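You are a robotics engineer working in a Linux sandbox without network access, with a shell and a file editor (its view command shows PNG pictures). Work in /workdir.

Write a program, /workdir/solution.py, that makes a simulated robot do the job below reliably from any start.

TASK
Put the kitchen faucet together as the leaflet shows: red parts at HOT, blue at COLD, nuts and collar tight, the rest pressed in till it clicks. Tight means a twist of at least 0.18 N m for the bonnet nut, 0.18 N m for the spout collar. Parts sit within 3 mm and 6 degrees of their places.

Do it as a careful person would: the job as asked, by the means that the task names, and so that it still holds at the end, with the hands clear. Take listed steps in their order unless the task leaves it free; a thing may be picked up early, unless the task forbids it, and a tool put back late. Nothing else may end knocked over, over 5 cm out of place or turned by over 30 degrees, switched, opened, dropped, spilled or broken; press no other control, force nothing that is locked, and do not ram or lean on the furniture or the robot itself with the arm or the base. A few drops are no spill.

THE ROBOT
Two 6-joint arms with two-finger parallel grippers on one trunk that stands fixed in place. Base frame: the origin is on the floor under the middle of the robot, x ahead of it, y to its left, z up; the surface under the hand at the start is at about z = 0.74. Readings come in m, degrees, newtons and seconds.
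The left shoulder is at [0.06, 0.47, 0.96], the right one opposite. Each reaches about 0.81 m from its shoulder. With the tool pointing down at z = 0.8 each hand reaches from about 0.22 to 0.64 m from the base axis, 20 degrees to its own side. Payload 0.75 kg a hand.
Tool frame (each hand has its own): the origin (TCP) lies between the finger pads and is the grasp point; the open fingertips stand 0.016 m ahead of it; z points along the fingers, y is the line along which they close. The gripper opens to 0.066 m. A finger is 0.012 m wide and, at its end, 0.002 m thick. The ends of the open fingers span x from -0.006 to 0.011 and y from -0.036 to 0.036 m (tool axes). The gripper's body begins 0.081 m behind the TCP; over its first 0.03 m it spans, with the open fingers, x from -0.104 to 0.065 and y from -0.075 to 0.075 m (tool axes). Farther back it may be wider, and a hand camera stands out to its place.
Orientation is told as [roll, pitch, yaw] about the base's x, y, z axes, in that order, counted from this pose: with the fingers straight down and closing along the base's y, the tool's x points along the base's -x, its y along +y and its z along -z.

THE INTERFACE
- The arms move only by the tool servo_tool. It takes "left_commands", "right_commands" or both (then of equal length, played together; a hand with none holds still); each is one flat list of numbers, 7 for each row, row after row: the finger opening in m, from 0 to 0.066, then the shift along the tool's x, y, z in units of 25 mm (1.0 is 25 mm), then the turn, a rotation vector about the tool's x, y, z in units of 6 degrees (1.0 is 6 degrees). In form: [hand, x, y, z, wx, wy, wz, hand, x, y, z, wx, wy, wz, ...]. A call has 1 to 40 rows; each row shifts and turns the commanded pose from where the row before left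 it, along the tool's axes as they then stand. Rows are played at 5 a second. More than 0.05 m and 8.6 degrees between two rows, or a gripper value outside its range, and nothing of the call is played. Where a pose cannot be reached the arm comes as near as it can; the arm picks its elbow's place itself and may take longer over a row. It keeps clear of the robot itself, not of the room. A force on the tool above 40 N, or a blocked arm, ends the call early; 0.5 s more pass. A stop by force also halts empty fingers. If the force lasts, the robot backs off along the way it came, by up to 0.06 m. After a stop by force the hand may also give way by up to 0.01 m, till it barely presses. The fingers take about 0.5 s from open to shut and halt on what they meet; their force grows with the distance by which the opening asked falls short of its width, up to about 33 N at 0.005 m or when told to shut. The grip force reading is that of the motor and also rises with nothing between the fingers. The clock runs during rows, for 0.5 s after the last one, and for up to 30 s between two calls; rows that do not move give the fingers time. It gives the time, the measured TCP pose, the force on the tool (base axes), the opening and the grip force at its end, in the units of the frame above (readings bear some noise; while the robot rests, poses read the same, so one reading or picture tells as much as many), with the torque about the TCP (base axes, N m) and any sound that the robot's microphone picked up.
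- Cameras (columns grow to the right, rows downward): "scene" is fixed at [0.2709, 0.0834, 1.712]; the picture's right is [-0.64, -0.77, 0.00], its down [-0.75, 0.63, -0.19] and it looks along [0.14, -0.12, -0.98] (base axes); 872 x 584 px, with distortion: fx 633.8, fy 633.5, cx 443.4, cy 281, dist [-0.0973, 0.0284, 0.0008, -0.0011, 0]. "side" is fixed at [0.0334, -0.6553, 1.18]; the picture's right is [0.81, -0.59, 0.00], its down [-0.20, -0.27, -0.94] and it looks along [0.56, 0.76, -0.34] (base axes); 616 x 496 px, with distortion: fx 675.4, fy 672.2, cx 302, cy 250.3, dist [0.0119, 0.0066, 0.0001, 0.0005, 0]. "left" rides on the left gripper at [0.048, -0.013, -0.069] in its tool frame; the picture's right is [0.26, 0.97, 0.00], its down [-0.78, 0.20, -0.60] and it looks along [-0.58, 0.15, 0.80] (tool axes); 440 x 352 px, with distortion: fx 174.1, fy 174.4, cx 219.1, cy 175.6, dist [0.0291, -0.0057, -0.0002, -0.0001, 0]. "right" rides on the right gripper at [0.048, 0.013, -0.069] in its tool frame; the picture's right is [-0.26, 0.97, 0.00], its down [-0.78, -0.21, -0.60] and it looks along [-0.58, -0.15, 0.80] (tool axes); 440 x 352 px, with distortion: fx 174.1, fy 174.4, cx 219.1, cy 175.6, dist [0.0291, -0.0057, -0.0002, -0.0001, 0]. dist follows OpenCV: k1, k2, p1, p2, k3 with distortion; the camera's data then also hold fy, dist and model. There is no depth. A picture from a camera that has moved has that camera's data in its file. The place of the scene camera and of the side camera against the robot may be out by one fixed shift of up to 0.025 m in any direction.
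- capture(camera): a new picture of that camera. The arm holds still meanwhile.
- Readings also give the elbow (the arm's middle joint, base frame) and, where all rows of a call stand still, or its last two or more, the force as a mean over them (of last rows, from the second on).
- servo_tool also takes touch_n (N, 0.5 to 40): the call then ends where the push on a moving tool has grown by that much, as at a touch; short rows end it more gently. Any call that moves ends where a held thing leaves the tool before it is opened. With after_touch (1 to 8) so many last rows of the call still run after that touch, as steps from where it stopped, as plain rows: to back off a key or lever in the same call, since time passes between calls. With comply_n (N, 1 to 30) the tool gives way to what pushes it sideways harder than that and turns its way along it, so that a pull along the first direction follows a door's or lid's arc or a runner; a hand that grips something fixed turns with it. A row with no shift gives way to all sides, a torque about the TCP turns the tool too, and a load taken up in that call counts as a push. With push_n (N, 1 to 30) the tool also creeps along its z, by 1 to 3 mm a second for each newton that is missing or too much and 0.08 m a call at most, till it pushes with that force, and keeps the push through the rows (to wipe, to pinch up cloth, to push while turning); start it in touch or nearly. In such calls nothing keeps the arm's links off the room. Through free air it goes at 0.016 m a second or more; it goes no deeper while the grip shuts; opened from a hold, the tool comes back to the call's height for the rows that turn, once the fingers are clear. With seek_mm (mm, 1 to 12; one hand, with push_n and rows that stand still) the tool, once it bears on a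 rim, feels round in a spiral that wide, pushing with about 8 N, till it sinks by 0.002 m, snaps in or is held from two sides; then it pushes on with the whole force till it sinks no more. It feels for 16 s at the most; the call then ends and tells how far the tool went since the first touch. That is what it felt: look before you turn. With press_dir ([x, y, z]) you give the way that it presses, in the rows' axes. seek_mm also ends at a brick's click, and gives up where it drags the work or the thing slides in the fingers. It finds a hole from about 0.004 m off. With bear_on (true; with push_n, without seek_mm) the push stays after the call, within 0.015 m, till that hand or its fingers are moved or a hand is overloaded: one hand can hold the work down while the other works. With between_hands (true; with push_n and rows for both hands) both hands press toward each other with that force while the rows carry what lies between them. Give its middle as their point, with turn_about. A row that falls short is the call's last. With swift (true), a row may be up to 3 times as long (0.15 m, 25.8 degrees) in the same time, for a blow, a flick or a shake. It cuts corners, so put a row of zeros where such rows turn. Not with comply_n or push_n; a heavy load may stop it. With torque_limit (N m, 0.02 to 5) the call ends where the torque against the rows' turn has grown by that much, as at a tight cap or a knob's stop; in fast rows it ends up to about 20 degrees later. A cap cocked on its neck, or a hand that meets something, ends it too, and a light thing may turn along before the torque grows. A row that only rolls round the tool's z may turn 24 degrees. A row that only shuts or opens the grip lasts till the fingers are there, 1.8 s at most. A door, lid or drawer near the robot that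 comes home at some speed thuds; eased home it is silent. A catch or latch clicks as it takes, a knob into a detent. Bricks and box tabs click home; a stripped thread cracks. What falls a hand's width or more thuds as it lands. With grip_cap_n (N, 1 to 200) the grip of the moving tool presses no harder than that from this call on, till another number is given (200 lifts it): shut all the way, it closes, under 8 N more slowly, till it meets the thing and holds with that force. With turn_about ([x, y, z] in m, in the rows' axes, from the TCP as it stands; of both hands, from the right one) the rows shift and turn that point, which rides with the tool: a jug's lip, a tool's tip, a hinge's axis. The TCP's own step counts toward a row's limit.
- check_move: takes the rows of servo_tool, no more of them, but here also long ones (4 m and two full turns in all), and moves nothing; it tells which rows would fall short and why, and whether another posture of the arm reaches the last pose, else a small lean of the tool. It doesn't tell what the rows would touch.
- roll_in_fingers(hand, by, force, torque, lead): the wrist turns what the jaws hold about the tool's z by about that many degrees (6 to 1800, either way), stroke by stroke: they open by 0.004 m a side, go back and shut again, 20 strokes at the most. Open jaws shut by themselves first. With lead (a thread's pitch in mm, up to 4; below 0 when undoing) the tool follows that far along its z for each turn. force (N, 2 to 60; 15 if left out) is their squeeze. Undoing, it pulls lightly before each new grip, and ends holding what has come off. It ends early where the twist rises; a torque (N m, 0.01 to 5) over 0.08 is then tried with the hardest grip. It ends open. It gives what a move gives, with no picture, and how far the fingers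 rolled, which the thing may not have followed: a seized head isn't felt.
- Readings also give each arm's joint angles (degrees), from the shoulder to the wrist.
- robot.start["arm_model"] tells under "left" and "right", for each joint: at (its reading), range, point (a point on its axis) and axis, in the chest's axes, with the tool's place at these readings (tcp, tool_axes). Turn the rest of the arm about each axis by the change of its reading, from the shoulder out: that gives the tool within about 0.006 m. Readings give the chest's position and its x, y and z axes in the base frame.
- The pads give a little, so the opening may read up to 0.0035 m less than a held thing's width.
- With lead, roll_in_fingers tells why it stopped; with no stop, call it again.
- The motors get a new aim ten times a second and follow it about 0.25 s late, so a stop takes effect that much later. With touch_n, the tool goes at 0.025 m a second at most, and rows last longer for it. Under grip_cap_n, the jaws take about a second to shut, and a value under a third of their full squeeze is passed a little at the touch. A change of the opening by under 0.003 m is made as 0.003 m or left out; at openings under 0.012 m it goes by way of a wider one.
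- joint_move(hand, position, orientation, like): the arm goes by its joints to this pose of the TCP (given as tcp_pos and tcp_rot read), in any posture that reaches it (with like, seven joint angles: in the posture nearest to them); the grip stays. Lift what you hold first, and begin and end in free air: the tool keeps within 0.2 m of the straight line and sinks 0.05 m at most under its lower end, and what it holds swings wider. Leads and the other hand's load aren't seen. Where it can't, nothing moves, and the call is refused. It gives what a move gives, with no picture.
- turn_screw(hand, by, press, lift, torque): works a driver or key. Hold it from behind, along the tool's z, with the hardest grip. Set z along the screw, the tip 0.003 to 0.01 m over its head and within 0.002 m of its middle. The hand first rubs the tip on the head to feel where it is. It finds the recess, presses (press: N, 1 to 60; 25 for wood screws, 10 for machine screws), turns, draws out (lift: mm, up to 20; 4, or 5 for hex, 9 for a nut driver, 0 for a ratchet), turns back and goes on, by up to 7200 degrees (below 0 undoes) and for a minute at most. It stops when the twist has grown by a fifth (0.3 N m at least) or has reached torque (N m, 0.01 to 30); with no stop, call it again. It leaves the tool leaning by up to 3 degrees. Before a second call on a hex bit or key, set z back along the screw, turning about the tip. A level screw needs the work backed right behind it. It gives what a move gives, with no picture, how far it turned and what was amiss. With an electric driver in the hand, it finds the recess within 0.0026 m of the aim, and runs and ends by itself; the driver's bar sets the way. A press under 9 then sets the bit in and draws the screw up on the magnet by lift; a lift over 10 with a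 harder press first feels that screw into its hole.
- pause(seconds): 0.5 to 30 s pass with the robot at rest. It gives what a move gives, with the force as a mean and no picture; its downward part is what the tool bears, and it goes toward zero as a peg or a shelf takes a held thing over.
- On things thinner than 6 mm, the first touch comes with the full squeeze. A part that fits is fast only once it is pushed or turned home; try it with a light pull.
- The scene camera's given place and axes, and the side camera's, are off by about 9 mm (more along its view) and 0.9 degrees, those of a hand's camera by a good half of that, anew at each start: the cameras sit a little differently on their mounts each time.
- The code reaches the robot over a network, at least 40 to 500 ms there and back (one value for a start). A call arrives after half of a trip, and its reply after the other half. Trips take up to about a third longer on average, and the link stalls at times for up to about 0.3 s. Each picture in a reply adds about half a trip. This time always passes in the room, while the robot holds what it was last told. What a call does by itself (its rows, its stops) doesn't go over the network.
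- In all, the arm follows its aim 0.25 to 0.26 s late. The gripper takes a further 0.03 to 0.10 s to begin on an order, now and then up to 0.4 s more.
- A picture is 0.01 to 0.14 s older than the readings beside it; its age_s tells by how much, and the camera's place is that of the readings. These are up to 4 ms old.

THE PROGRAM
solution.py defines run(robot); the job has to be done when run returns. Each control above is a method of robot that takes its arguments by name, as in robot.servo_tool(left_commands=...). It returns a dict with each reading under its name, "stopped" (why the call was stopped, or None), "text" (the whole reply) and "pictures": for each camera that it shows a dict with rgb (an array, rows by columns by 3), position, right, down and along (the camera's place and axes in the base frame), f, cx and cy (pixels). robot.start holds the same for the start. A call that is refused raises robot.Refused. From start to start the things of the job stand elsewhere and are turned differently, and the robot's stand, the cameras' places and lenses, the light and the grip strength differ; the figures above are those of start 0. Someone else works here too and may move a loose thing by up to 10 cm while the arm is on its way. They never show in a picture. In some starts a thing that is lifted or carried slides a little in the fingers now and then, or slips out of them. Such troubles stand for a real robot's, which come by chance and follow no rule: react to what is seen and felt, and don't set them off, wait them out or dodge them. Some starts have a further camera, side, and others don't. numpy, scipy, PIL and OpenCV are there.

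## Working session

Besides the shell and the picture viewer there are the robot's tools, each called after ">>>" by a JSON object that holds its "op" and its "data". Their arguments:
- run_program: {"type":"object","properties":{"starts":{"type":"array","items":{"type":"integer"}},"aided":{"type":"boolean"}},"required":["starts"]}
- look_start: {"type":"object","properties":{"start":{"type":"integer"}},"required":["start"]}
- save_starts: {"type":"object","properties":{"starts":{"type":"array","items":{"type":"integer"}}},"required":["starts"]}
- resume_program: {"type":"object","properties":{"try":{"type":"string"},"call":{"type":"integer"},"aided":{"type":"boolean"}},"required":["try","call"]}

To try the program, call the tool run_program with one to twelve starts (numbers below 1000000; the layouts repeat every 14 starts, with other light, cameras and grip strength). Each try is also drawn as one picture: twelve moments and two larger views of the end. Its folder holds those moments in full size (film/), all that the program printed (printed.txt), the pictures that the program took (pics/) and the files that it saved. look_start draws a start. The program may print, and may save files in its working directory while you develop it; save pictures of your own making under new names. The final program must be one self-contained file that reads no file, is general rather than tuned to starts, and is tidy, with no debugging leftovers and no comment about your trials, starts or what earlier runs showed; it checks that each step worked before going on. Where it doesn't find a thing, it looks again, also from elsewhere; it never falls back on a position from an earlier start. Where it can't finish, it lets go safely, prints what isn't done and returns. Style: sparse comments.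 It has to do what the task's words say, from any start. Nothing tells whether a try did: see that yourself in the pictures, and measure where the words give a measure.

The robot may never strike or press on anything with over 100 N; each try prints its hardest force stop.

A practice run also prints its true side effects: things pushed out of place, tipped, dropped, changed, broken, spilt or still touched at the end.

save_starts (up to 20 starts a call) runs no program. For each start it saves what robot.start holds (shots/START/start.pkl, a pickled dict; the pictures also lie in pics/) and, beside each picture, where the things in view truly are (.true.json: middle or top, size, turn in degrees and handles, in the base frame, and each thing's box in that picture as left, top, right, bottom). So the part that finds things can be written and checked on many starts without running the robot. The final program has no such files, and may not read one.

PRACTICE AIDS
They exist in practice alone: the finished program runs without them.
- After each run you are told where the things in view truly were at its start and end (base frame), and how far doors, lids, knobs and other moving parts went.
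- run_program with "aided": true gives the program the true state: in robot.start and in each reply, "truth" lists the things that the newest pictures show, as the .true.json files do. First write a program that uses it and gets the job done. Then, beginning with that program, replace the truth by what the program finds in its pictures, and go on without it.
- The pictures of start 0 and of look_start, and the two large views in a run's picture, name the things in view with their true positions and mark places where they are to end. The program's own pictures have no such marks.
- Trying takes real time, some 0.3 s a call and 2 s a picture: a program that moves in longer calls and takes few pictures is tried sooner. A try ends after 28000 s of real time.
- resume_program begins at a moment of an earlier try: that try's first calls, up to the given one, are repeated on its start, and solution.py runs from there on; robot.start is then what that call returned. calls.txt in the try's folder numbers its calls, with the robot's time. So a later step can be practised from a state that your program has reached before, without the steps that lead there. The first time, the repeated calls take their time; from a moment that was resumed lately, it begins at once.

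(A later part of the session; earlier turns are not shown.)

```bash
cd /workdir && ls && wc -l src/*.py
```

```text
__pycache__
axes006.pkl
cams010.pkl
dev.py
devjob.py
exp.py
fr.pkl
lg.py
lib.py
mont.py
o.sh
old
pics
plot.py
probeA.pkl
runs
sh.py
shots
solution.py
src
start0
t31.py
t32.py
t33.py
t34.py
t35.py
t36.py
t37.py
t38.py
t40.py
t41.py
util.py
v
   72 src/a_geom.py
  225 src/b_vision.py
  238 src/c_models.py
  298 src/d_arm.py
  125 src/e_room.py
  409 src/f_job.py
 1367 total
```

```bash
cd /workdir && cat src/a_geom.py src/b_vision.py
```

```text
import copy
import itertools

import cv2
import numpy as np
from numpy.linalg import inv, norm, solve
from scipy.spatial.transform import Rotation

MM, DEG = 1e-3, np.pi / 180
UP = np.array([0., 0., 1.])
DOWNWARD = np.diag([-1., 1., -1.])


# ---------------------------------------------------------------- geometry

def expm(v):
    return cv2.Rodrigues(np.asarray(v, float))[0]


def logm(R):
    return Rotation.from_matrix(R).as_rotvec()


def pose(p=(0, 0, 0), R=np.eye(3)):
    T = np.eye(4)
    T[:3, :3], T[:3, 3] = R, p
    return T


def twist(v):
    return pose(v[:3], expm(v[3:]))


def untwist(T):
    return np.r_[T[:3, 3], logm(T[:3, :3])]


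def upright(p, yaw=0.):
    return pose(p, expm(UP * yaw))


def apply(T, P):
    return np.asarray(P) @ T[:3, :3].T + T[:3, 3]


def adjoint(T):
    """Carries a small twist from T's own frame to the outer one."""
    R = T[:3, :3]
    return np.block([[R, np.cross(T[:3, 3], R.T).T], [np.zeros((3, 3)), R]])


def nearest_rotation(columns):
    u, _, v = np.linalg.svd(np.array(columns, float).T)
    return u @ v


def spread(mm, deg):
    """Covariance of a pose from its standard deviations."""
    return np.diag(np.r_[np.ones(3) * mm * MM, np.ones(3) * deg * DEG] ** 2)


def wrap(a, period=2 * np.pi):
    return (a + period / 2) % period - period / 2


def heading(a):
    return np.array([np.cos(a), np.sin(a), 0.])


def hand_pose(p, azimuth, lean=0.):
    """Tool pose with the fingers down, leaning toward the azimuth."""
    return pose(p, expm(UP * azimuth) @ expm([0, -lean, 0]) @ DOWNWARD)


# ---------------------------------------------------------------- edge fitting

ANY, RED, BLUE, BRASS, GREY, DARK, WHITE = range(7)
HUES = np.array([[0, 0, 0], [1, -.7, -.3], [-.8, 0, .8], [.45, .45, -.9], [-.8, 0, .8],
                 [-.33, -.33, -.33], [.33, .33, .33]])


class Picture:
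    def __init__(self, data):
        self.rgb = cv2.GaussianBlur(data["rgb"].astype(np.float32), (0, 0), .6)
        self.f = np.array([data["f"], data.get("fy", data["f"])])
        self.centre = np.array([data["cx"], data["cy"]])
        self.dist = np.array(data.get("dist", np.zeros(5)))
        self.T = pose(data["position"], nearest_rotation([data[k] for k in ("right", "down", "along")]))
        self.free = np.ones(self.rgb.shape[:2], np.uint8)

    def slopes(self, blur):
        """Gradients of the tint and of the brightness, along the columns and the rows."""
        known = self.__dict__.setdefault("known", {})
        if blur not in known:
            image = cv2.GaussianBlur(self.rgb, (0, 0), blur)
            light = image.mean(2, keepdims=True) + 10
            known[blur] = [cv2.Sobel(np.dstack([image / light, np.log(light)]), cv2.CV_32F, *d) / 8 for d in ((1, 0), (0, 1))]
        return known[blur]

    def pixels(self, X):
        n = np.clip(X[..., :2] / np.maximum(X[..., 2:], 1e-4), -1.9, 1.9)
        x, y, k = n[..., 0], n[..., 1], self.dist
        r = x * x + y * y
        g = 1 + r * (k[0] + r * k[1])
        return np.stack([x * g + 2 * k[2] * x * y + k[3] * (r + 2 * x * x),
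                         y * g + 2 * k[3] * x * y + k[2] * (r + 2 * y * y)], -1) * self.f + self.centre

    def shows(self, X, u):
        h, w = self.free.shape
        i, j = np.round(u[..., 1]).astype(int), np.round(u[..., 0]).astype(int)
        inside = (X[..., 2] > .008) & (i > 1) & (j > 1) & (i < h - 2) & (j < w - 2)
        return inside & (self.free[np.clip(i, 0, h - 1), np.clip(j, 0, w - 1)] > 0)

    def sample(self, u, image=None):
        u = u.astype(np.float32)
        return cv2.remap(self.rgb if image is None else image, u[..., 0], u[..., 1],
                         cv2.INTER_LINEAR, borderMode=cv2.BORDER_REPLICATE)

    def cover(self, X, margin=3):
        """Marks the hull of points in the camera's frame as hidden."""
        hull = cv2.convexHull(np.round(self.pixels(X)).astype(np.int32))
        cv2.fillConvexPoly(self.free, hull, 0)
        cv2.polylines(self.free, [hull], True, 0, 2 * margin)

    def project(self, T, edges):
        """Pixels, outward normals and visibility of edge points."""
        P, tangent, outward, _ = edges
        X = apply(T, P)
        u = self.pixels(X)
        t, o = (self.pixels(apply(T, P + 1e-4 * d)) - u for d in (tangent, outward))
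        n = np.c_[t[:, 1], -t[:, 0]] / (norm(t, axis=1)[:, None] + 1e-12)
        return u, n * np.where((n * o).sum(1) < 0, -1, 1)[:, None], self.shows(X, u)

    def probe(self, u, n, kind, reach):
        """Offset along each normal to the likeliest edge, and its weight."""
        s = np.arange(-reach - 1, reach + 1.01, .5)
        side = np.c_[-n[:, 1], n[:, 0]]
        line = sum(self.sample(u[:, None] + n[:, None] * s[:, None] + a * side[:, None]) for a in (-1, 0, 1)) / 3
        light = line.mean(2)
        step = (line[:, :-2] - line[:, 2:]) / (light.mean(1)[:, None, None] + 15)
        tint = line / (light[..., None] + 10)
        along = lambda g: np.maximum(np.einsum("nsc,nc->ns", g, HUES[kind]), 0)
        e = np.where(np.isin(kind, (RED, BLUE, DARK, WHITE))[:, None], along(step), norm(step, axis=2) / 1.7)
        if reach > 2.5:
            e = np.where(((kind > ANY) & (kind < DARK))[:, None], along(tint[:, :-2] - tint[:, 2:]), e)
        peak = (e[:, 1:-1] >= e[:, :-2]) & (e[:, 1:-1] > e[:, 2:])
        score = peak * np.sqrt(e[:, 1:-1]) * np.exp(-(s[2:-2] / reach) ** 2)
        i, j = np.arange(len(u)), score.argmax(1) + 1
        a, b, c = e[i, j - 1], e[i, j], e[i, j + 1]
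        offset = s[j + 1] + .5 * np.clip(.5 * (a - c) / np.minimum(a - 2 * b + c, -1e-9), -.5, .5)
        return offset, (score.max(1) > 0) * b ** 2 / (b ** 2 + .05 ** 2)


class Fit:
    """Fits a model's edges to views, given as pairs of a picture and its camera's pose.

    T is the model's pose and cov how far it may be off, in its own frame."""

    def __init__(self, views, model, T, cov, reaches=(4, 3, 2, 1.5, 1.5)):
        x, prior = np.zeros(6), inv(cov)
        self.T, self.info, self.quality, self.support = T, np.zeros((6, 6)), 0., 0.
        for reach in reaches:
            found = [self.match(pic, inv(camera) @ T, x, model, reach) for pic, camera in views]
            found = [f for f in found if f]
            if not found:
                return
            misses = lambda x: np.concatenate([f[0](x) for f in found])
            weight = np.concatenate([f[1] for f in found])
            r, sigma, step = misses(x), max(.3, reach / 4), np.zeros(6)
            J = np.stack([(misses(x + e * 1e-5) - r) / 1e-5 for e in np.eye(6)], 1)
            for power in (1, 1, 2, 2):
                w = weight / (1 + ((r + J @ step) / sigma) ** 2) ** power / (2 * sigma) ** 2
                H = J.T @ (J * w[:, None])
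                step = -solve(H + prior, J.T @ (w * r) + prior @ x)
            x = x + step
        hits = weight * (abs(misses(x)) < .8)
        self.T, self.info, self.quality, self.support = T @ twist(x), H, hits.mean(), hits.sum()
        self.cov, self.surprise = inv(H + prior), np.sqrt(x @ prior @ x)

    @staticmethod
    def match(pic, T, x, model, reach):
        edges = model(inv(T @ twist(x))[:3, 3])
        u, n, ok = pic.project(T @ twist(x), edges)
        if ok.sum() < 8:
            return None
        P, u, n = edges[0][ok], u[ok], n[ok]
        offset, weight = pic.probe(u, n, edges[3][ok], reach)
        target = u + n * offset[:, None]
        return lambda x: ((pic.pixels(apply(T @ twist(x), P)) - target) * n).sum(1), weight


def survey(pic, T, model, moves, blur, most):
    """Edge evidence for a model at T in the camera's frame after each of the moves."""
    edges = model(inv(T)[:3, 3])
    edges = [e[::len(e) // most + 1] for e in edges]
    n, kind = pic.project(T, edges)[1], edges[3]
    tinted = (kind > ANY) & (kind < DARK)
    mix = np.c_[HUES[kind] * tinted[:, None], np.where(kind == DARK, -.5, .5) * ~tinted]
    scores = []
    for chunk in np.array_split(T @ moves, len(moves) // 2000 + 1):
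        X = (edges[0] @ chunk[:, :3, :3].transpose(0, 2, 1) + chunk[:, None, :3, 3]).astype(np.float32)
        u = pic.pixels(X)
        g = -sum(np.einsum("mnc,nc->mn", pic.sample(u, slope), mix * n[:, [i]]) for i, slope in enumerate(pic.slopes(blur)))
        g = np.where(kind == ANY, abs(g) / 2, g)
        scores.append(((np.sqrt(np.clip(g, 0, .1)) - .05) * pic.shows(X, u)).mean(1))
    return np.concatenate(scores)


def peaks(poses, scores, count, apart):
    """The best of the poses, each some way off the others."""
    scores = scores.copy()
    for _ in range(min(count, len(scores))):
        best = poses[scores.argmax()]
        yield best
        scores[(abs(poses - best)[:, :3] / [20 * apart, 20 * apart, 20 * apart, apart]).max((1, 2)) < 1] = -np.inf


def search(views, model, T, cov, moves, tries=3, blur=1., reaches=(3, 2, 1.5, 1.5)):
    """The best fit among the most promising of the moves."""
    scores = sum(survey(pic, inv(camera) @ T, model, moves, blur, 400) for pic, camera in views)
    fits = [Fit(views, model, T @ move, cov, reaches) for move in peaks(moves, scores, tries, 3 * MM)]
    return max(fits, key=lambda f: f.support * f.quality)


def scan(pics, model, low, high, z, yaws, count):
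    """Likely poses of an upright model in a rectangle, by all the pictures that show it."""
    poses, scores, tile = [], [], .064
    shifts = lattice(*[np.arange(-.03, .031, .004)] * 2, [0], [0])
    for x, y in itertools.product(*(np.arange(a + tile / 2, b + tile / 2, tile) for a, b in zip(low, high))):
        near = []
        for pic in pics:
            X = apply(inv(pic.T), shifts[::51, :3, 3] + [x, y, z])
            if (pic.shows(X, pic.pixels(X)) & (norm(X, axis=1) < .5)).any():
                near.append(pic)
        for yaw in yaws if near else []:
            T, moves = upright([x, y, z], yaw), upright([0, 0, 0], -yaw) @ shifts @ upright([0, 0, 0], yaw)
            poses.append(T @ moves)
            scores.append(sum(survey(pic, inv(pic.T) @ T, model, moves, 1.5, 48) for pic in near) / np.sqrt(len(near) + 1))
    return list(peaks(np.concatenate(poses), np.concatenate(scores), count, .02)) if poses else []


def lattice(*ranges):
    """All moves by x, y, z and yaw from four lists."""
    x, y, z, a = (g.ravel() for g in np.meshgrid(*ranges))
    moves = np.tile(np.eye(4), (len(x), 1, 1))
    moves[:, :3, 3] = np.c_[x, y, z]
    moves[:, :2, :2] = np.c_[np.cos(a), -np.sin(a), np.sin(a), np.cos(a)].reshape(-1, 2, 2)
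    return moves


def span(half, step):
    n = int(round(half / step))
    return np.arange(-n, n + 1) * step


# A model maps the eye's place to its visible edges: points, tangents, outward directions, kinds.

def segment(a, b, outward, kind, step=2 * MM):
    a, b = np.array(a, float), np.array(b, float)
    n = max(1, int(norm(b - a) / step + .437))
    P = a + (b - a) * (np.arange(n)[:, None] + .5) / n
    return P, np.tile((b - a) / norm(b - a), (n, 1)), np.tile(outward, (n, 1)), np.full(n, kind)


def ring(centre, r, kind, n=32):
    a = np.arange(n) * 2 * np.pi / n
    out = np.c_[np.cos(a), np.sin(a), 0 * a]
    return centre + r * out, np.cross(UP, out), out, np.full(n, kind)


def flanks(centre, r, z0, z1, eye, kind):
    d = eye[:2] - centre[:2]
    if norm(d) < 1.1 * r:
        return []
    outs = [heading(np.arctan2(d[1], d[0]) + s * np.arccos(r / norm(d))) for s in (1, -1)]
    return [segment(centre + r * o + z0 * UP, centre + r * o + z1 * UP, o, kind) for o in outs]


def joined(pieces):
    return [np.concatenate(x) for x in zip(*pieces)]


def placed(T, edges):
    return apply(T, edges[0]), edges[1] @ T[:3, :3].T, edges[2] @ T[:3, :3].T, edges[3]


def behind_cylinder(P, eye, centre, r, z0, z1):
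    d, q = eye - P + 1e-9, P - centre
    a, b, c = (d[:, :2] ** 2).sum(1), (q * d)[:, :2].sum(1), (q[:, :2] ** 2).sum(1) - r * r
    root = np.sqrt(np.maximum(b * b - a * c, 0))
    ends = np.sort((np.array([z0, z1]) - q[:, 2:]) / d[:, 2:])
    return np.minimum(np.minimum((root - b) / a, ends[:, 1]), 1) > np.maximum(np.maximum(-(root + b) / a, ends[:, 0]), 0)


def behind_box(P, eye, low, high):
    a, b = ((np.array(c) - P) / (eye - P + 1e-9) for c in (low, high))
    return np.minimum(np.maximum(a, b).min(1), 1) > np.maximum(np.minimum(a, b).max(1), 0)
```

```bash
cd /workdir && cat src/c_models.py src/d_arm.py
```

```text
# ---------------------------------------------------------------- shapes

TABLE, SLAB, DECK, PORT_TOP = .74, .7908, .8098, .835
BENCH, SHELF = ((-.27, -.35), (.12, .34)), np.array([.03, .36])
HOT, MIDDLE, COLD = (np.array([0, y, 0.]) for y in (.1016, 0, -.1016))
PORTS = [(HOT, 13.95 * MM, 10.13 * MM), (MIDDLE, 15.45 * MM, 12.2 * MM), (COLD, 13.95 * MM, 10.13 * MM)]


def rectangle(x0, x1, y0, y1, z):
    corners = np.array([(x0, y0, z), (x1, y0, z), (x1, y1, z), (x0, y1, z)])
    for a, b in zip(corners, np.roll(corners, 1, 0)):
        yield a, b, (a + b) / 2 - corners.mean(0)


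def faucet_body(eye):
    pieces = []
    for a, b, out in rectangle(-.0643, .0643, -.159, .159, SLAB):
        drop = .02 * UP * ((eye - a) @ out > 0)
        pieces.append(segment(a - drop, b - drop, out / 20 - drop, GREY, 5 * MM))
    for s, kind in ((1, RED), (-1, BLUE)):
        pieces += [segment(*side, kind, 2.5 * MM) for side in rectangle(-.05875, -.03673, s * .0766, s * .1266, SLAB)]
    for centre, outer, bore in PORTS:
        top = centre + PORT_TOP * UP
        rim = ring(top, outer, BRASS)
        rim[3][rim[2] @ (eye - top) > outer] = ANY
        pieces += [rim, ring(top, bore, ANY)] + flanks(centre, outer, DECK + .003, PORT_TOP - .002, eye, BRASS)
    edges = joined(pieces)
    hidden = behind_box(edges[0], eye, (-.031, -.135, SLAB), (.031, .135, DECK + MM))
    for centre, outer, _ in PORTS:
        hidden |= behind_cylinder(edges[0], eye, centre, outer - .4 * MM, SLAB, PORT_TOP - .4 * MM)
    return [e[~hidden] for e in edges]


def finger_section(width, side, back):
    """Corners of a finger's cross-section, so many mm behind its tip."""
    front, rear = 8.33 + .2 * back, -1.5 - .359 * back
    inner, outer = (side * (width / 2 / MM + y) for y in (.101 * back, 1.71 + .448 * back))
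    return np.c_[[front, front, rear, rear], [inner, outer, outer, inner], np.full(4, 15.8 - back)] * MM


def fingers(width):
    def model(eye):
        pieces = []
        for side in (1, -1):
            tip, near, far = (finger_section(width, side, back) for back in (0, 22, 45))
            faces = side * np.cross(near - tip, np.roll(tip, -1, 0) - tip)
            faces /= norm(faces, axis=1)[:, None]
            seen = ((eye - tip) * faces).sum(1) > 0
            for i in range(4):
                if seen[i] != seen[i - 1]:
                    pieces.append(segment(tip[i], (near if i in (1, 2) else far)[i], faces[i] + faces[i - 1], DARK, 1.5 * MM))
                if seen[i]:
                    pieces.append(segment(tip[i], tip[(i + 1) % 4], UP, DARK))
        return joined(pieces)
    return model


def gripper_hulls(width):
    for side in (1, -1):
        yield np.r_[finger_section(width, side, 0), finger_section(width, side, 72)]
        yield np.array([(x, side * (width / 2 + y), z) for x in (-.03, .021)
                        for y, z in ((.008, -.036), (.026, -.036), (.036, -.05), (.036, -.075), (.01, -.075))])
    yield np.array(list(itertools.product((-.1, .0), (-.075, .075), (-.069, -.072))))


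def grid(low, high, step):
    return np.array(list(itertools.product(*(np.linspace(a, b, int((b - a) / step) + 2) for a, b in zip(low, high)))))


GRIPPER_BODY = np.concatenate([grid(*box) for box in (
    ((-30, -76, -105), (26, 76, -80), 14), ((-116, -26, -137), (-60, 26, -96), 14), ((-60, -16, -135), (-30, 16, -105), 17),
    ((26, -27, -92), (66, 27, -62), 14), ((-35, -35, -230), (35, 35, -105), 24))]) * MM


def gripper_points(width):
    blades = [finger_section(width, side, back) for side in (1, -1) for back in (0, 4, 9, 15, 22, 30, 40, 50)]
    knuckle = grid((-.03, width / 2 + .008, -.075), (.021, width / 2 + .032, -.042), .018)
    return np.concatenate([GRIPPER_BODY, knuckle, knuckle * [1, -1, 1], *blades, *((b + np.roll(b, 1, 0)) / 2 for b in blades)])


def outside(excess):
    """Signed distance from a box, given how far a point exceeds it along each axis."""
    return norm(np.maximum(excess, 0), axis=-1) + np.minimum(excess.max(-1), 0)


def box_distance(P, low, high):
    return outside(np.maximum(np.array(low) - P, P - high))


def cylinder_distance(P, r, z0, z1):
    return outside(np.c_[norm(P[:, :2], axis=1) - r, np.maximum(z0 - P[:, 2], P[:, 2] - z1)])


NEAR, ROUND, FAR = 1, 0, -1


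class Part:
    """A round part, in mm from its foot: solids (radius, from, to), rims (radius, height, kind, side)
    and walls (radius, from, to, kind)."""

    period = 0.

    def __init__(self, name, solids, rims, walls=()):
        self.name, self.solids = name, np.array(solids) * MM
        self.rims = [(r * MM, z * MM, kind, side) for r, z, kind, side in rims]
        self.walls = [(r * MM, z0 * MM, z1 * MM, kind) for r, z0, z1, kind in walls]
        self.radius, _, self.height = self.solids.max(0)
        self.points = np.concatenate(self.hulls())

    def pieces(self, eye):
        for r, z, kind, side in self.rims:
            rim = ring(z * UP, r, kind, 16 + 2 * int(r / MM))
            yield [e[side * (rim[2] @ eye - r) >= 0] for e in rim]
        for r, z0, z1, kind in self.walls:
            yield from flanks(np.zeros(3), r, z0, z1, eye, kind)

    def hides(self, P, eye):
        return np.any([behind_cylinder(P, eye, np.zeros(3), r - .5 * MM, z0, z1 - 1.5 * MM) for r, z0, z1 in self.solids], 0)

    def hulls(self):
        return [np.r_[ring(z0 * UP, r, 0, 12)[0], ring(z1 * UP, r, 0, 12)[0]] for r, z0, z1 in self.solids]

    def distance(self, P):
        return np.min([cylinder_distance(P, *solid) for solid in self.solids], 0)

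    def __call__(self, eye):
        edges = joined(self.pieces(eye))
        seen = ~self.hides(edges[0], eye)
        return [e[seen] for e in edges]


class Handle(Part):
    period = np.pi / 2
    balls = [23.7 * MM * heading(a) + 22 * MM * UP for a in np.arange(4) * np.pi / 2]

    def pieces(self, eye):
        yield from super().pieces(eye)
        for ball in self.balls:
            out = ball * [1, 1, 0] / norm(ball[:2])
            across = np.cross(out, eye - ball) / norm(np.cross(out, eye - ball))
            for side in (across, -across):
                yield segment(ball - .012 * out + .0028 * side, ball - .005 * out + .0028 * side, side, GREY, 1.5 * MM)
            along = np.cross(eye - ball, across) / norm(eye - ball)
            a = np.radians(np.arange(-120, 121, 24))[:, None]
            rim = np.cos(a) * along + np.sin(a) * across
            yield ball + .0048 * rim, np.cos(a) * across - np.sin(a) * along, rim, np.full(len(a), GREY)

    def hulls(self):
        cube = np.array(list(itertools.product((-.005, .005), repeat=3)))
        return super().hulls() + [np.r_[ball + cube, ball * [0, 0, 1] + cube] for ball in self.balls]

    def distance(self, P):
        return np.minimum(super().distance(P), cylinder_distance(P, .029, .017, .027))


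class Spout(Part):
    """The gooseneck, with its outlet toward -x."""

    period, tube, bend, shoulder, outlet = 2 * np.pi, 8.9 * MM, .055, .153, np.array([-.11, 0, 0])

    def __init__(self, name, lowest):
        a = np.linspace(0, np.pi, 50)[:, None]
        rise = np.arange(lowest, self.shoulder, .003)[:, None]
        self.line = np.r_[rise * UP, self.bend * (np.cos(a) - 1) * [1, 0, 0] + (self.shoulder + self.bend * np.sin(a)) * UP,
                          self.outlet + np.arange(.15, .14, -.003)[:, None] * UP]
        super().__init__(name, [(8.9, 0, 217)], [])

    def pieces(self, eye):
        along = np.gradient(self.line, axis=0)
        along /= norm(along, axis=1)[:, None]
        toward = eye - self.line
        toward -= along * (toward * along).sum(1)[:, None]
        far = norm(toward, axis=1)[:, None]
        k = np.minimum(self.tube / far, .9)
        for side in (1, -1):
            out = (side * np.cross(along, toward) * np.sqrt(1 - k * k) + k * toward) / far
            yield self.line + self.tube * out, along, out, np.full(len(out), ANY)
        yield from flanks(self.outlet, .0108, .122, .138, eye, ANY)

    def hides(self, P, eye):
        return np.zeros(len(P), bool)

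    def hulls(self):
        line = np.r_[np.zeros((1, 3)), self.line[::5], [self.outlet + .13 * UP]]
        ball = np.r_[np.eye(3), -np.eye(3)] * .011
        return [np.r_[a + ball, b + ball] for a, b in zip(line, line[1:])]

    def distance(self, P):
        x, z = P[:, 0] + self.bend, P[:, 2] - self.shoulder
        legs = np.minimum(np.hypot(x - self.bend, np.maximum(-P[:, 2], 0)), np.hypot(x + self.bend, np.maximum(.128 - P[:, 2], 0)))
        return np.hypot(np.where(z > 0, np.hypot(x, z) - self.bend, legs), P[:, 1]) - .011


class Board:
    """A wooden block that parts come in."""

    period = 2 * np.pi

    def __init__(self, name, low, high):
        self.name, self.low, self.high = name, np.array(low) * MM, np.array(high) * MM

    def distance(self, P):
        return box_distance(P, self.low, self.high)

    def __call__(self, eye):
        return joined(segment(*side, ANY, 5 * MM) for side in rectangle(*np.c_[self.low, self.high][:2].ravel(), self.high[2]))


def cartridge(name, colour):
    return Part(name, [(10, 0, 25), (12.45, 25, 28), (8.2, 28, 40), (3.9, 40, 56)],
                [(3.25, 56, ANY, ROUND), (8, 38.4, colour, FAR), (8.2, 28, colour, NEAR), (3.9, 40, ANY, NEAR),
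                 (12.45, 28, ANY, ROUND), (12.45, 25, ANY, NEAR)],
                [(3.9, 41, 55, ANY), (8.2, 29, 38, colour), (10, 15, 24, ANY)])


def button(name, colour):
    return Part(name, [(3.5, 0, 5), (9.3, 5, 15)], [(9, 14, colour, FAR), (9, 5, colour, NEAR)], [(9.1, 6, 13, colour)])


RED_CARTRIDGE, BLUE_CARTRIDGE = cartridge("red cartridge", RED), cartridge("blue cartridge", BLUE)
RED_BUTTON, BLUE_BUTTON = button("red button", RED), button("blue button", BLUE)
NUT = Part("bonnet nut", [(17, 16, 18.2), (18.9, 0, 16)],
           [(17, 18.2, ANY, ROUND), (8.55, 16.8, ANY, ROUND), (18.9, 1.2, BRASS, NEAR)], [(18.9, 2, 15, BRASS)])
COLLAR = Part("spout collar", [(18.5, 23, 25.1), (20.4, 0, 23)], [(18.45, 25.1, GREY, ROUND), (9.72, 23.95, ANY, ROUND)])
HANDLE = Handle("cross handle", [(14.5, 0, 6), (11, 6, 32.1)], [(11, 32.1, GREY, ROUND), (4.5, 31.3, ANY, ROUND)])
BUSHING = Part("spout bushing", [(12, 0, 20), (13.6, 20, 29)],
               [(13.5, 29, WHITE, FAR), (13.3, 29, ANY, NEAR), (9.1, 29, DARK, ROUND), (13.6, 20, ANY, NEAR)], [(13.6, 21, 28, ANY)])
SPOUT, HELD_SPOUT = Spout("spout", .05), Spout("spout", .003)
SPOUT_BOARD, CARTRIDGE_BOARD = Board("spout board", (-95, -36, 0), (95, 36, 44)), Board("cartridge board", (-102, -40, 0), (102, 40, 18))

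# Each shape, how many there are, and where to look for it, in turn: an area and the height of its foot.
FRONT, LEFT, RIGHT = ((-.27, -.35), (-.04, .34)), ((-.2, .15), (.11, .34)), ((-.14, -.33), (.11, -.14))
STOCK = [(CARTRIDGE_BOARD, 1, [(LEFT, TABLE)]), (SPOUT_BOARD, 1, [(RIGHT, TABLE)]), (SPOUT, 1, [(RIGHT, .742), (BENCH, .742)]),
         (NUT, 2, [(BENCH, TABLE)]), (COLLAR, 1, [(BENCH, TABLE)]), (HANDLE, 2, [(FRONT, TABLE), (BENCH, TABLE)]),
         *((shape, 1, [(BENCH, z), (BENCH, TABLE)]) for shape, z in (
             (BUSHING, .764), (RED_CARTRIDGE, .744), (BLUE_CARTRIDGE, .744), (RED_BUTTON, .753), (BLUE_BUTTON, .753)))]


# ---------------------------------------------------------------- one arm

class Trouble(Exception):
    """A step went wrong and may be tried again."""


class Lost(Trouble):
    """A thing isn't where it was taken to be."""


JOINTS = [0, 1, 3, 4, 5, 6]
OPEN = .066
PLATFORM = .15, .82  # front and top of the robot's own stand
PAD = np.array([.0034, 0, .011])  # the middle of the grip, in the tool's frame
SAG = np.array([0, 1.19, .57, 0, .05, 0]) * DEG
FRICTION = np.array([.25, .7, .38, .12, .08, .29]) * DEG
STIFFNESS = np.array([43, 262, 222, 75, 38, 10.4])
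CALIBRATION_PRIOR = 1 / np.r_[.04, .04, .003, [2.5 * DEG] * 6, [6 * MM] * 3, [.5 * DEG] * 3] ** 2
VIEW_NOISE = spread(.35, .12)


class Arm:
    """Moves one arm in the faucet's frame, calibrated by what its camera sees."""

    def __init__(self, robot, side):
        self.robot, self.side, self.sign = robot, side, 1 if side == "left" else -1
        start, model = robot.start, robot.start["arm_model"][side]
        chest = pose(start["chest position"], nearest_rotation(start["chest axes"]))
        self.zero = np.radians(model["at"])[JOINTS]
        self.limits = np.radians(model["range"])[JOINTS] + np.array([4, -4]) * DEG
        self.points = apply(chest, np.array(model["point"])[JOINTS])
        axes = np.array(model["axis"])[JOINTS] @ chest[:3, :3].T
        self.axes = axes / norm(axes, axis=1)[:, None]
        self.rest = chest @ pose(model["tcp"], nearest_rotation(model["tool_axes"]))
        self.base, self.errors, self.sightings = pose([-.5, 0, 0]), np.zeros(15), []
        self.cov, self.fix = np.diag(1 / CALIBRATION_PRIOR), np.eye(4)
        self.sounds = []
        self.read(start)
        self.mount = inv(self.chain(self.q)[0]) @ Picture(start["pictures"][side]).T
        self.finger_fit = self.thing = self.held = self.gripped = None
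        self.opening, self.sag, self.drift, self.rub = OPEN, SAG.copy(), np.zeros(6), np.zeros(6)
        self.aim, self.load = self.q - SAG, np.zeros(3)

    # Kinematics

    def chain(self, q):
        """Tool pose and Jacobian in the base frame, as the motors reckon them."""
        T, points, axes = np.eye(4), [], []
        for point, axis, turn in zip(self.points, self.axes, q - self.zero):
            points.append(apply(T, point))
            axes.append(T[:3, :3] @ axis)
            R = expm(axis * turn)
            T = T @ pose(point - R @ point, R)
        T, axes = T @ self.rest, np.array(axes)
        return T, np.r_[np.cross(axes, T[:3, 3] - np.array(points)).T, axes.T]

    def forward(self, q):
        """True tool pose and Jacobian in the faucet's frame."""
        T, J = self.chain(q + self.errors[3:9])
        B = self.fix @ pose(self.errors[:3]) @ self.base
        return B @ T, np.kron(np.eye(2), B[:3, :3]) @ J

    @property
    def tool(self):
        return self.forward(self.q)[0]

    @property
    def eye(self):
        return self.mount @ twist(self.errors[9:])

    def azimuth(self, p):
        d = p - apply(pose(self.errors[:3]) @ self.base, self.points[1])
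        return np.arctan2(d[1], d[0])

    def allows(self, q):
        inside = ((q > self.limits[:, 0]) & (q < self.limits[:, 1])).all()
        easy = q[2] > 21 * DEG and q[4] > 12 * DEG and abs(q[3]) < 80 * DEG
        return inside and easy and outside(apply(self.chain(q)[0], GRIPPER_BODY)[:, ::2] - PLATFORM).min() > .042

    def inverse(self, goal, seed=None):
        """Joint angles for a tool pose, or None if it's out of easy reach."""
        q = seed
        if seed is None:
            q = np.array([0, 25, 75, 0, 70, 0]) * DEG
            q[0] = self.azimuth(self.forward(q)[0][:3, 3]) - self.azimuth(goal[:3, 3])
            turn = self.forward(q)[0][:3, :3].T @ goal[:3, 1]
            q[5] = np.arctan2(turn[0], turn[1])
        for _ in range(25):
            T, J = self.forward(q)
            e = np.r_[goal[:3, 3] - T[:3, 3], logm(goal[:3, :3] @ T[:3, :3].T)]
            if abs(e).max() < 2e-5:
                q = wrap(q)
                return q if self.allows(q) else None
            step = solve(J.T @ J + 1e-6 * np.eye(6), J.T @ e)
            q = q + step / max(1, abs(step).max() / .4)
        return None

    # Motion

    def read(self, reply):
        get = lambda name: np.array(reply[f"{self.side}_{name}"], float)
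        q = np.radians(get("joint angles"))[JOINTS]
        T, J = self.chain(q)
        R = Rotation.from_euler("xyz", get("tcp_rot"), degrees=True).as_matrix() @ DOWNWARD
        e, w = np.r_[get("tcp_pos") - T[:3, 3], logm(R @ T[:3, :3].T)], np.repeat([100., 1.], 3)
        self.q = q + solve(J.T * w @ J + np.eye(6), J.T * w @ e)
        self.width, self.squeeze = float(get("width")), float(get("gripper_force"))
        self.force = self.base[:3, :3] @ get("mean force" if f"{self.side}_mean force" in reply else "force")
        self.torque = self.base[:3, :3] @ get("wrist_torque")
        self.reply = reply
        if reply.get("heard"):
            self.sounds.append(str(reply["heard"]))

    def heft(self, q):
        """Scales sag and friction, which at the shoulder grow with the reach."""
        lever = apply(self.chain(q)[0], [0, 0, -.13]) - self.points[1]
        return np.array([1, norm(lever[:2]) / .5, 1, 1, 1, 1])

    def play(self, aims, opening=None, rest=1, **options):
        """Sends joint aims as rows of the tool's steps."""
        self.opening = self.opening if opening is None else float(np.clip(opening, 0, OPEN))
        rows, before = [], self.chain(self.aim)[0]
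        for aim in [*aims, *[aims[-1] if len(aims) else self.aim] * rest]:
            after = self.chain(aim)[0]
            step = untwist(inv(before) @ after)
            n = int(max(norm(step[:3]) / .049, norm(step[3:]) / (8.4 * DEG))) + 1
            for i in range(n):
                shift = expm(-step[3:] * i / n) @ step[:3] / n
                rows.append(([self.opening, *(shift / .025), *(step[3:] / n / (6 * DEG))], aim))
            before = after
        for i in range(0, len(rows), 40):
            numbers = [round(float(x), 6) for row, _ in rows[i:i + 40] for x in row]
            reply = self.robot.servo_tool(**{self.side + "_commands": numbers}, **options)
            self.read(reply)
            self.aim = rows[i:i + 40][-1][1]
            if reply["stopped"] or any("out of reach" in key for key in reply):
                self.forget()
                raise Trouble(reply["stopped"] or f"the {self.side} hand fell short")

    def forget(self):
        """Takes the command to lie where the arm would rest by itself."""
        self.drift, self.rub, self.load = np.zeros(6), np.zeros(6), np.zeros(3)
        self.aim = self.q - self.sag * self.heft(self.q)

    def jump(self, q):
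        """Goes to joint angles through free air, which also pins down the command."""
        self.sag, self.drift, self.rub = SAG.copy(), np.zeros(6), np.zeros(6)
        self.aim = q - SAG * self.heft(q)
        T = self.chain(self.aim)[0]
        angles = Rotation.from_matrix(T[:3, :3] @ DOWNWARD).as_euler("xyz", degrees=True)
        self.read(self.robot.joint_move(hand=self.side, position=T[:3, 3].tolist(), orientation=angles.tolist(),
                                        like=np.insert(np.degrees(self.aim), 2, 0).tolist()))

    def follow(self, path, load=None, tip=PAD, **options):
        """Runs through joint angles, leading each joint by its sag and friction.

        In contact, the load is the force that a point of the tool is to end up exerting."""
        aims, last, before = [], self.q, self.load
        self.load = np.zeros(3) + (0 if load is None else load)
        path = list(path) + [path[-1]] * (int(norm(self.load - before) / 4) + 1 - len(path))
        for i, q in enumerate(path):
            self.rub = np.clip(self.rub + (q - last) / (.04 * DEG), -1, 1)
            self.drift = self.drift * np.exp(-abs(q - last) / (3 * DEG))
            lead, heft = np.zeros(6), self.heft(q)
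            if load is not None:
                T, J = self.forward(q)
                force = before + (self.load - before) * (i + 1) / len(path)
                lead = (adjoint(pose(-T[:3, :3] @ tip)) @ J)[:3].T @ force / STIFFNESS
                self.rub = np.where(abs(q - last) < .5 * DEG, np.clip(self.rub + lead / (.1 * DEG), -1, 1), self.rub)
            aims.append(q + (FRICTION * self.rub - self.sag) * heft - self.drift + lead)
            last = q
        self.play(aims, **options)
        if load is None:
            error = np.clip(self.q - self.aim + (FRICTION * self.rub - self.sag) * heft, -DEG, DEG)
            self.sag, self.drift = np.clip(self.sag + .2 * error / heft, SAG - .5 * DEG, SAG + .5 * DEG), .8 * error

    def route(self, goal, pace=.035, start=None):
        """Joint angles along a straight line to a tool pose, eased at both ends."""
        start = self.q if start is None else start
        end, here = self.inverse(goal), self.forward(start)[0]
        if end is None:
            raise Trouble(f"the {self.side} hand can't reach {goal[:3, 3].round(3)}")
        n = int(1.5 * max(norm(goal[:3, 3] - here[:3, 3]) / pace, abs(end - start).max() / (8 * DEG))) + 1
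        path = []
        for s in np.arange(1, n + 1) / n:
            s = s * s * (3 - 2 * s)
            guess = start + s * (end - start)
            q = self.inverse(pose(here[:3, 3] + s * (goal[:3, 3] - here[:3, 3]), self.forward(guess)[0][:3, :3]), guess)
            path.append(guess if q is None else q)
        return path

    def move(self, goal, pace=.035, **options):
        self.follow(self.route(goal, pace), **options)

    def miss(self, goal, tip=PAD):
        """How far a point of the tool, and the tool's turn, fall short of a pose."""
        T = self.tool
        return np.r_[apply(goal, tip) - apply(T, tip), logm(goal[:3, :3] @ T[:3, :3].T)]

    def settle(self, goal, tip=PAD, within=.7 * MM, tries=4):
        """Creeps up on a pose, mostly with the big joints, which take finer steps."""
        weight = 1 / np.array([.2 * MM, .2 * MM, .6 * MM, .5 * DEG, .5 * DEG, DEG]) ** 2
        for _ in range(tries):
            e = self.miss(goal, tip)
            if norm(e[:2]) < within and abs(e[2]) < 2 * within and norm(e[3:]) < DEG:
                return True
            T, J = self.forward(self.q)
            J = adjoint(pose(-T[:3, :3] @ tip)) @ J
            cost = 1 / (np.array([1, 1, 1, .5, .5, .7]) * DEG) ** 2
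            for _ in range(2):
                step = solve(J.T * weight @ J + np.diag(cost), J.T * weight @ e)
                idle = abs(step) < np.array([.04, .07, .05, .3, .3, .4]) * DEG
                cost[idle] = 1e12
            self.follow([self.q + step * ~idle], rest=1)
        return False

    def grip(self, opening, **options):
        self.play([], opening, rest=3, **options)

    def fold(self):
        """Draws the hand in toward its shoulder, where it can swing freely."""
        azimuth = self.azimuth(self.tool[:3, 3])
        shoulder = apply(self.base, self.points[1]) * [1, 1, 0]
        self.jump(self.inverse(hand_pose(shoulder + .255 * heading(azimuth) + 1.04 * UP, azimuth)))

    # Sight

    def look(self):
        pic = Picture(self.robot.capture(camera=self.side)["pictures"][self.side])
        pic.T = self.tool @ self.eye
        for hull in gripper_hulls(self.width):
            pic.cover(apply(inv(self.eye), hull))
        return pic

    def find_fingers(self):
        """Places the camera against the open fingers."""
        pic = self.look()
        pic.free[:] = 1
        moves = lattice(span(.014, .002), span(.014, .002), span(.018, .002), [0])
        fit = search([(pic, self.mount)], fingers(self.width), np.eye(4), spread(4, .5), moves, 4, 1.5, (6, 4, 3, 2, 1.5, 1.5))
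        if fit.quality < .7:
            return False
        eye = inv(fit.T) @ self.mount
        self.finger_fit = eye, inv(inv(adjoint(eye).T @ fit.info @ adjoint(eye) + np.eye(6)) + spread(.2, .15))
        self.calibrate()
        return True

    def camera_jacobian(self, q):
        T, J = self.forward(q)
        back = adjoint(inv(self.eye)) @ np.kron(np.eye(2), T[:3, :3].T)
        return T @ self.eye, np.c_[back[:, :3], back @ J, np.eye(6)]

    def calibrate(self):
        """Solves for the base's shift, the joints' offsets and the camera's mounting."""
        self.fix = np.eye(4)
        for _ in range(3):
            terms = []
            for q, seen, weight in self.sightings:
                camera, J = self.camera_jacobian(q)
                terms.append((untwist(inv(seen) @ camera), J, weight))
            if self.finger_fit:
                terms.append((untwist(inv(self.finger_fit[0]) @ self.eye), np.eye(15)[9:], self.finger_fit[1]))
            step = np.zeros(15)
            for robust in (0, .1, .1, .1):
                A, b = np.diag(CALIBRATION_PRIOR), CALIBRATION_PRIOR * self.errors
                for e, J, W in terms:
                    left = e + J @ step
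                    JW = J.T @ W / (1 + robust * left @ W @ left)
                    A, b = A + JW @ J, b + JW @ e
                step = -solve(A, b)
            self.errors, self.cov = self.errors + step, inv(A)
            if abs(step).max() < 5e-4:
                break

    def register(self, pic, model=faucet_body):
        """Refines the calibration, and the picture's pose, by the faucet in it."""
        J = adjoint(pic.T) @ self.camera_jacobian(self.q)[1]
        cov = J @ self.cov @ J.T + 4 * adjoint(pic.T) @ VIEW_NOISE @ adjoint(pic.T).T
        near = adjoint(pose(-SLAB * UP))[:3]
        doubt = np.sqrt(np.diag(near @ cov @ near.T).max())
        if doubt > 3 * MM:
            wide = span(min(3 * doubt, .12), .004)
            moves = lattice(wide, wide, [0], span(12 * DEG, 2 * DEG))
            fit = search([(pic, pic.T)], model, np.eye(4), 2 * cov, moves, 5, 1.5, (9, 6, 4, 3, 2, 1.5, 1.5))
        else:
            fit = Fit([(pic, pic.T)], model, np.eye(4), 2 * cov)
        if fit.quality < .5 or fit.support < 40:
            return False
        seen = inv(fit.T) @ pic.T
        weight = inv(inv(adjoint(seen).T @ fit.info @ adjoint(seen) + np.eye(6)) + VIEW_NOISE)
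        self.sightings.append((self.q, seen, weight))
        self.calibrate()
        camera = self.tool @ self.eye
        pic.T = camera @ twist(VIEW_NOISE @ weight @ untwist(inv(camera) @ seen))
        self.fix = pic.T @ inv(camera)
        return True
```

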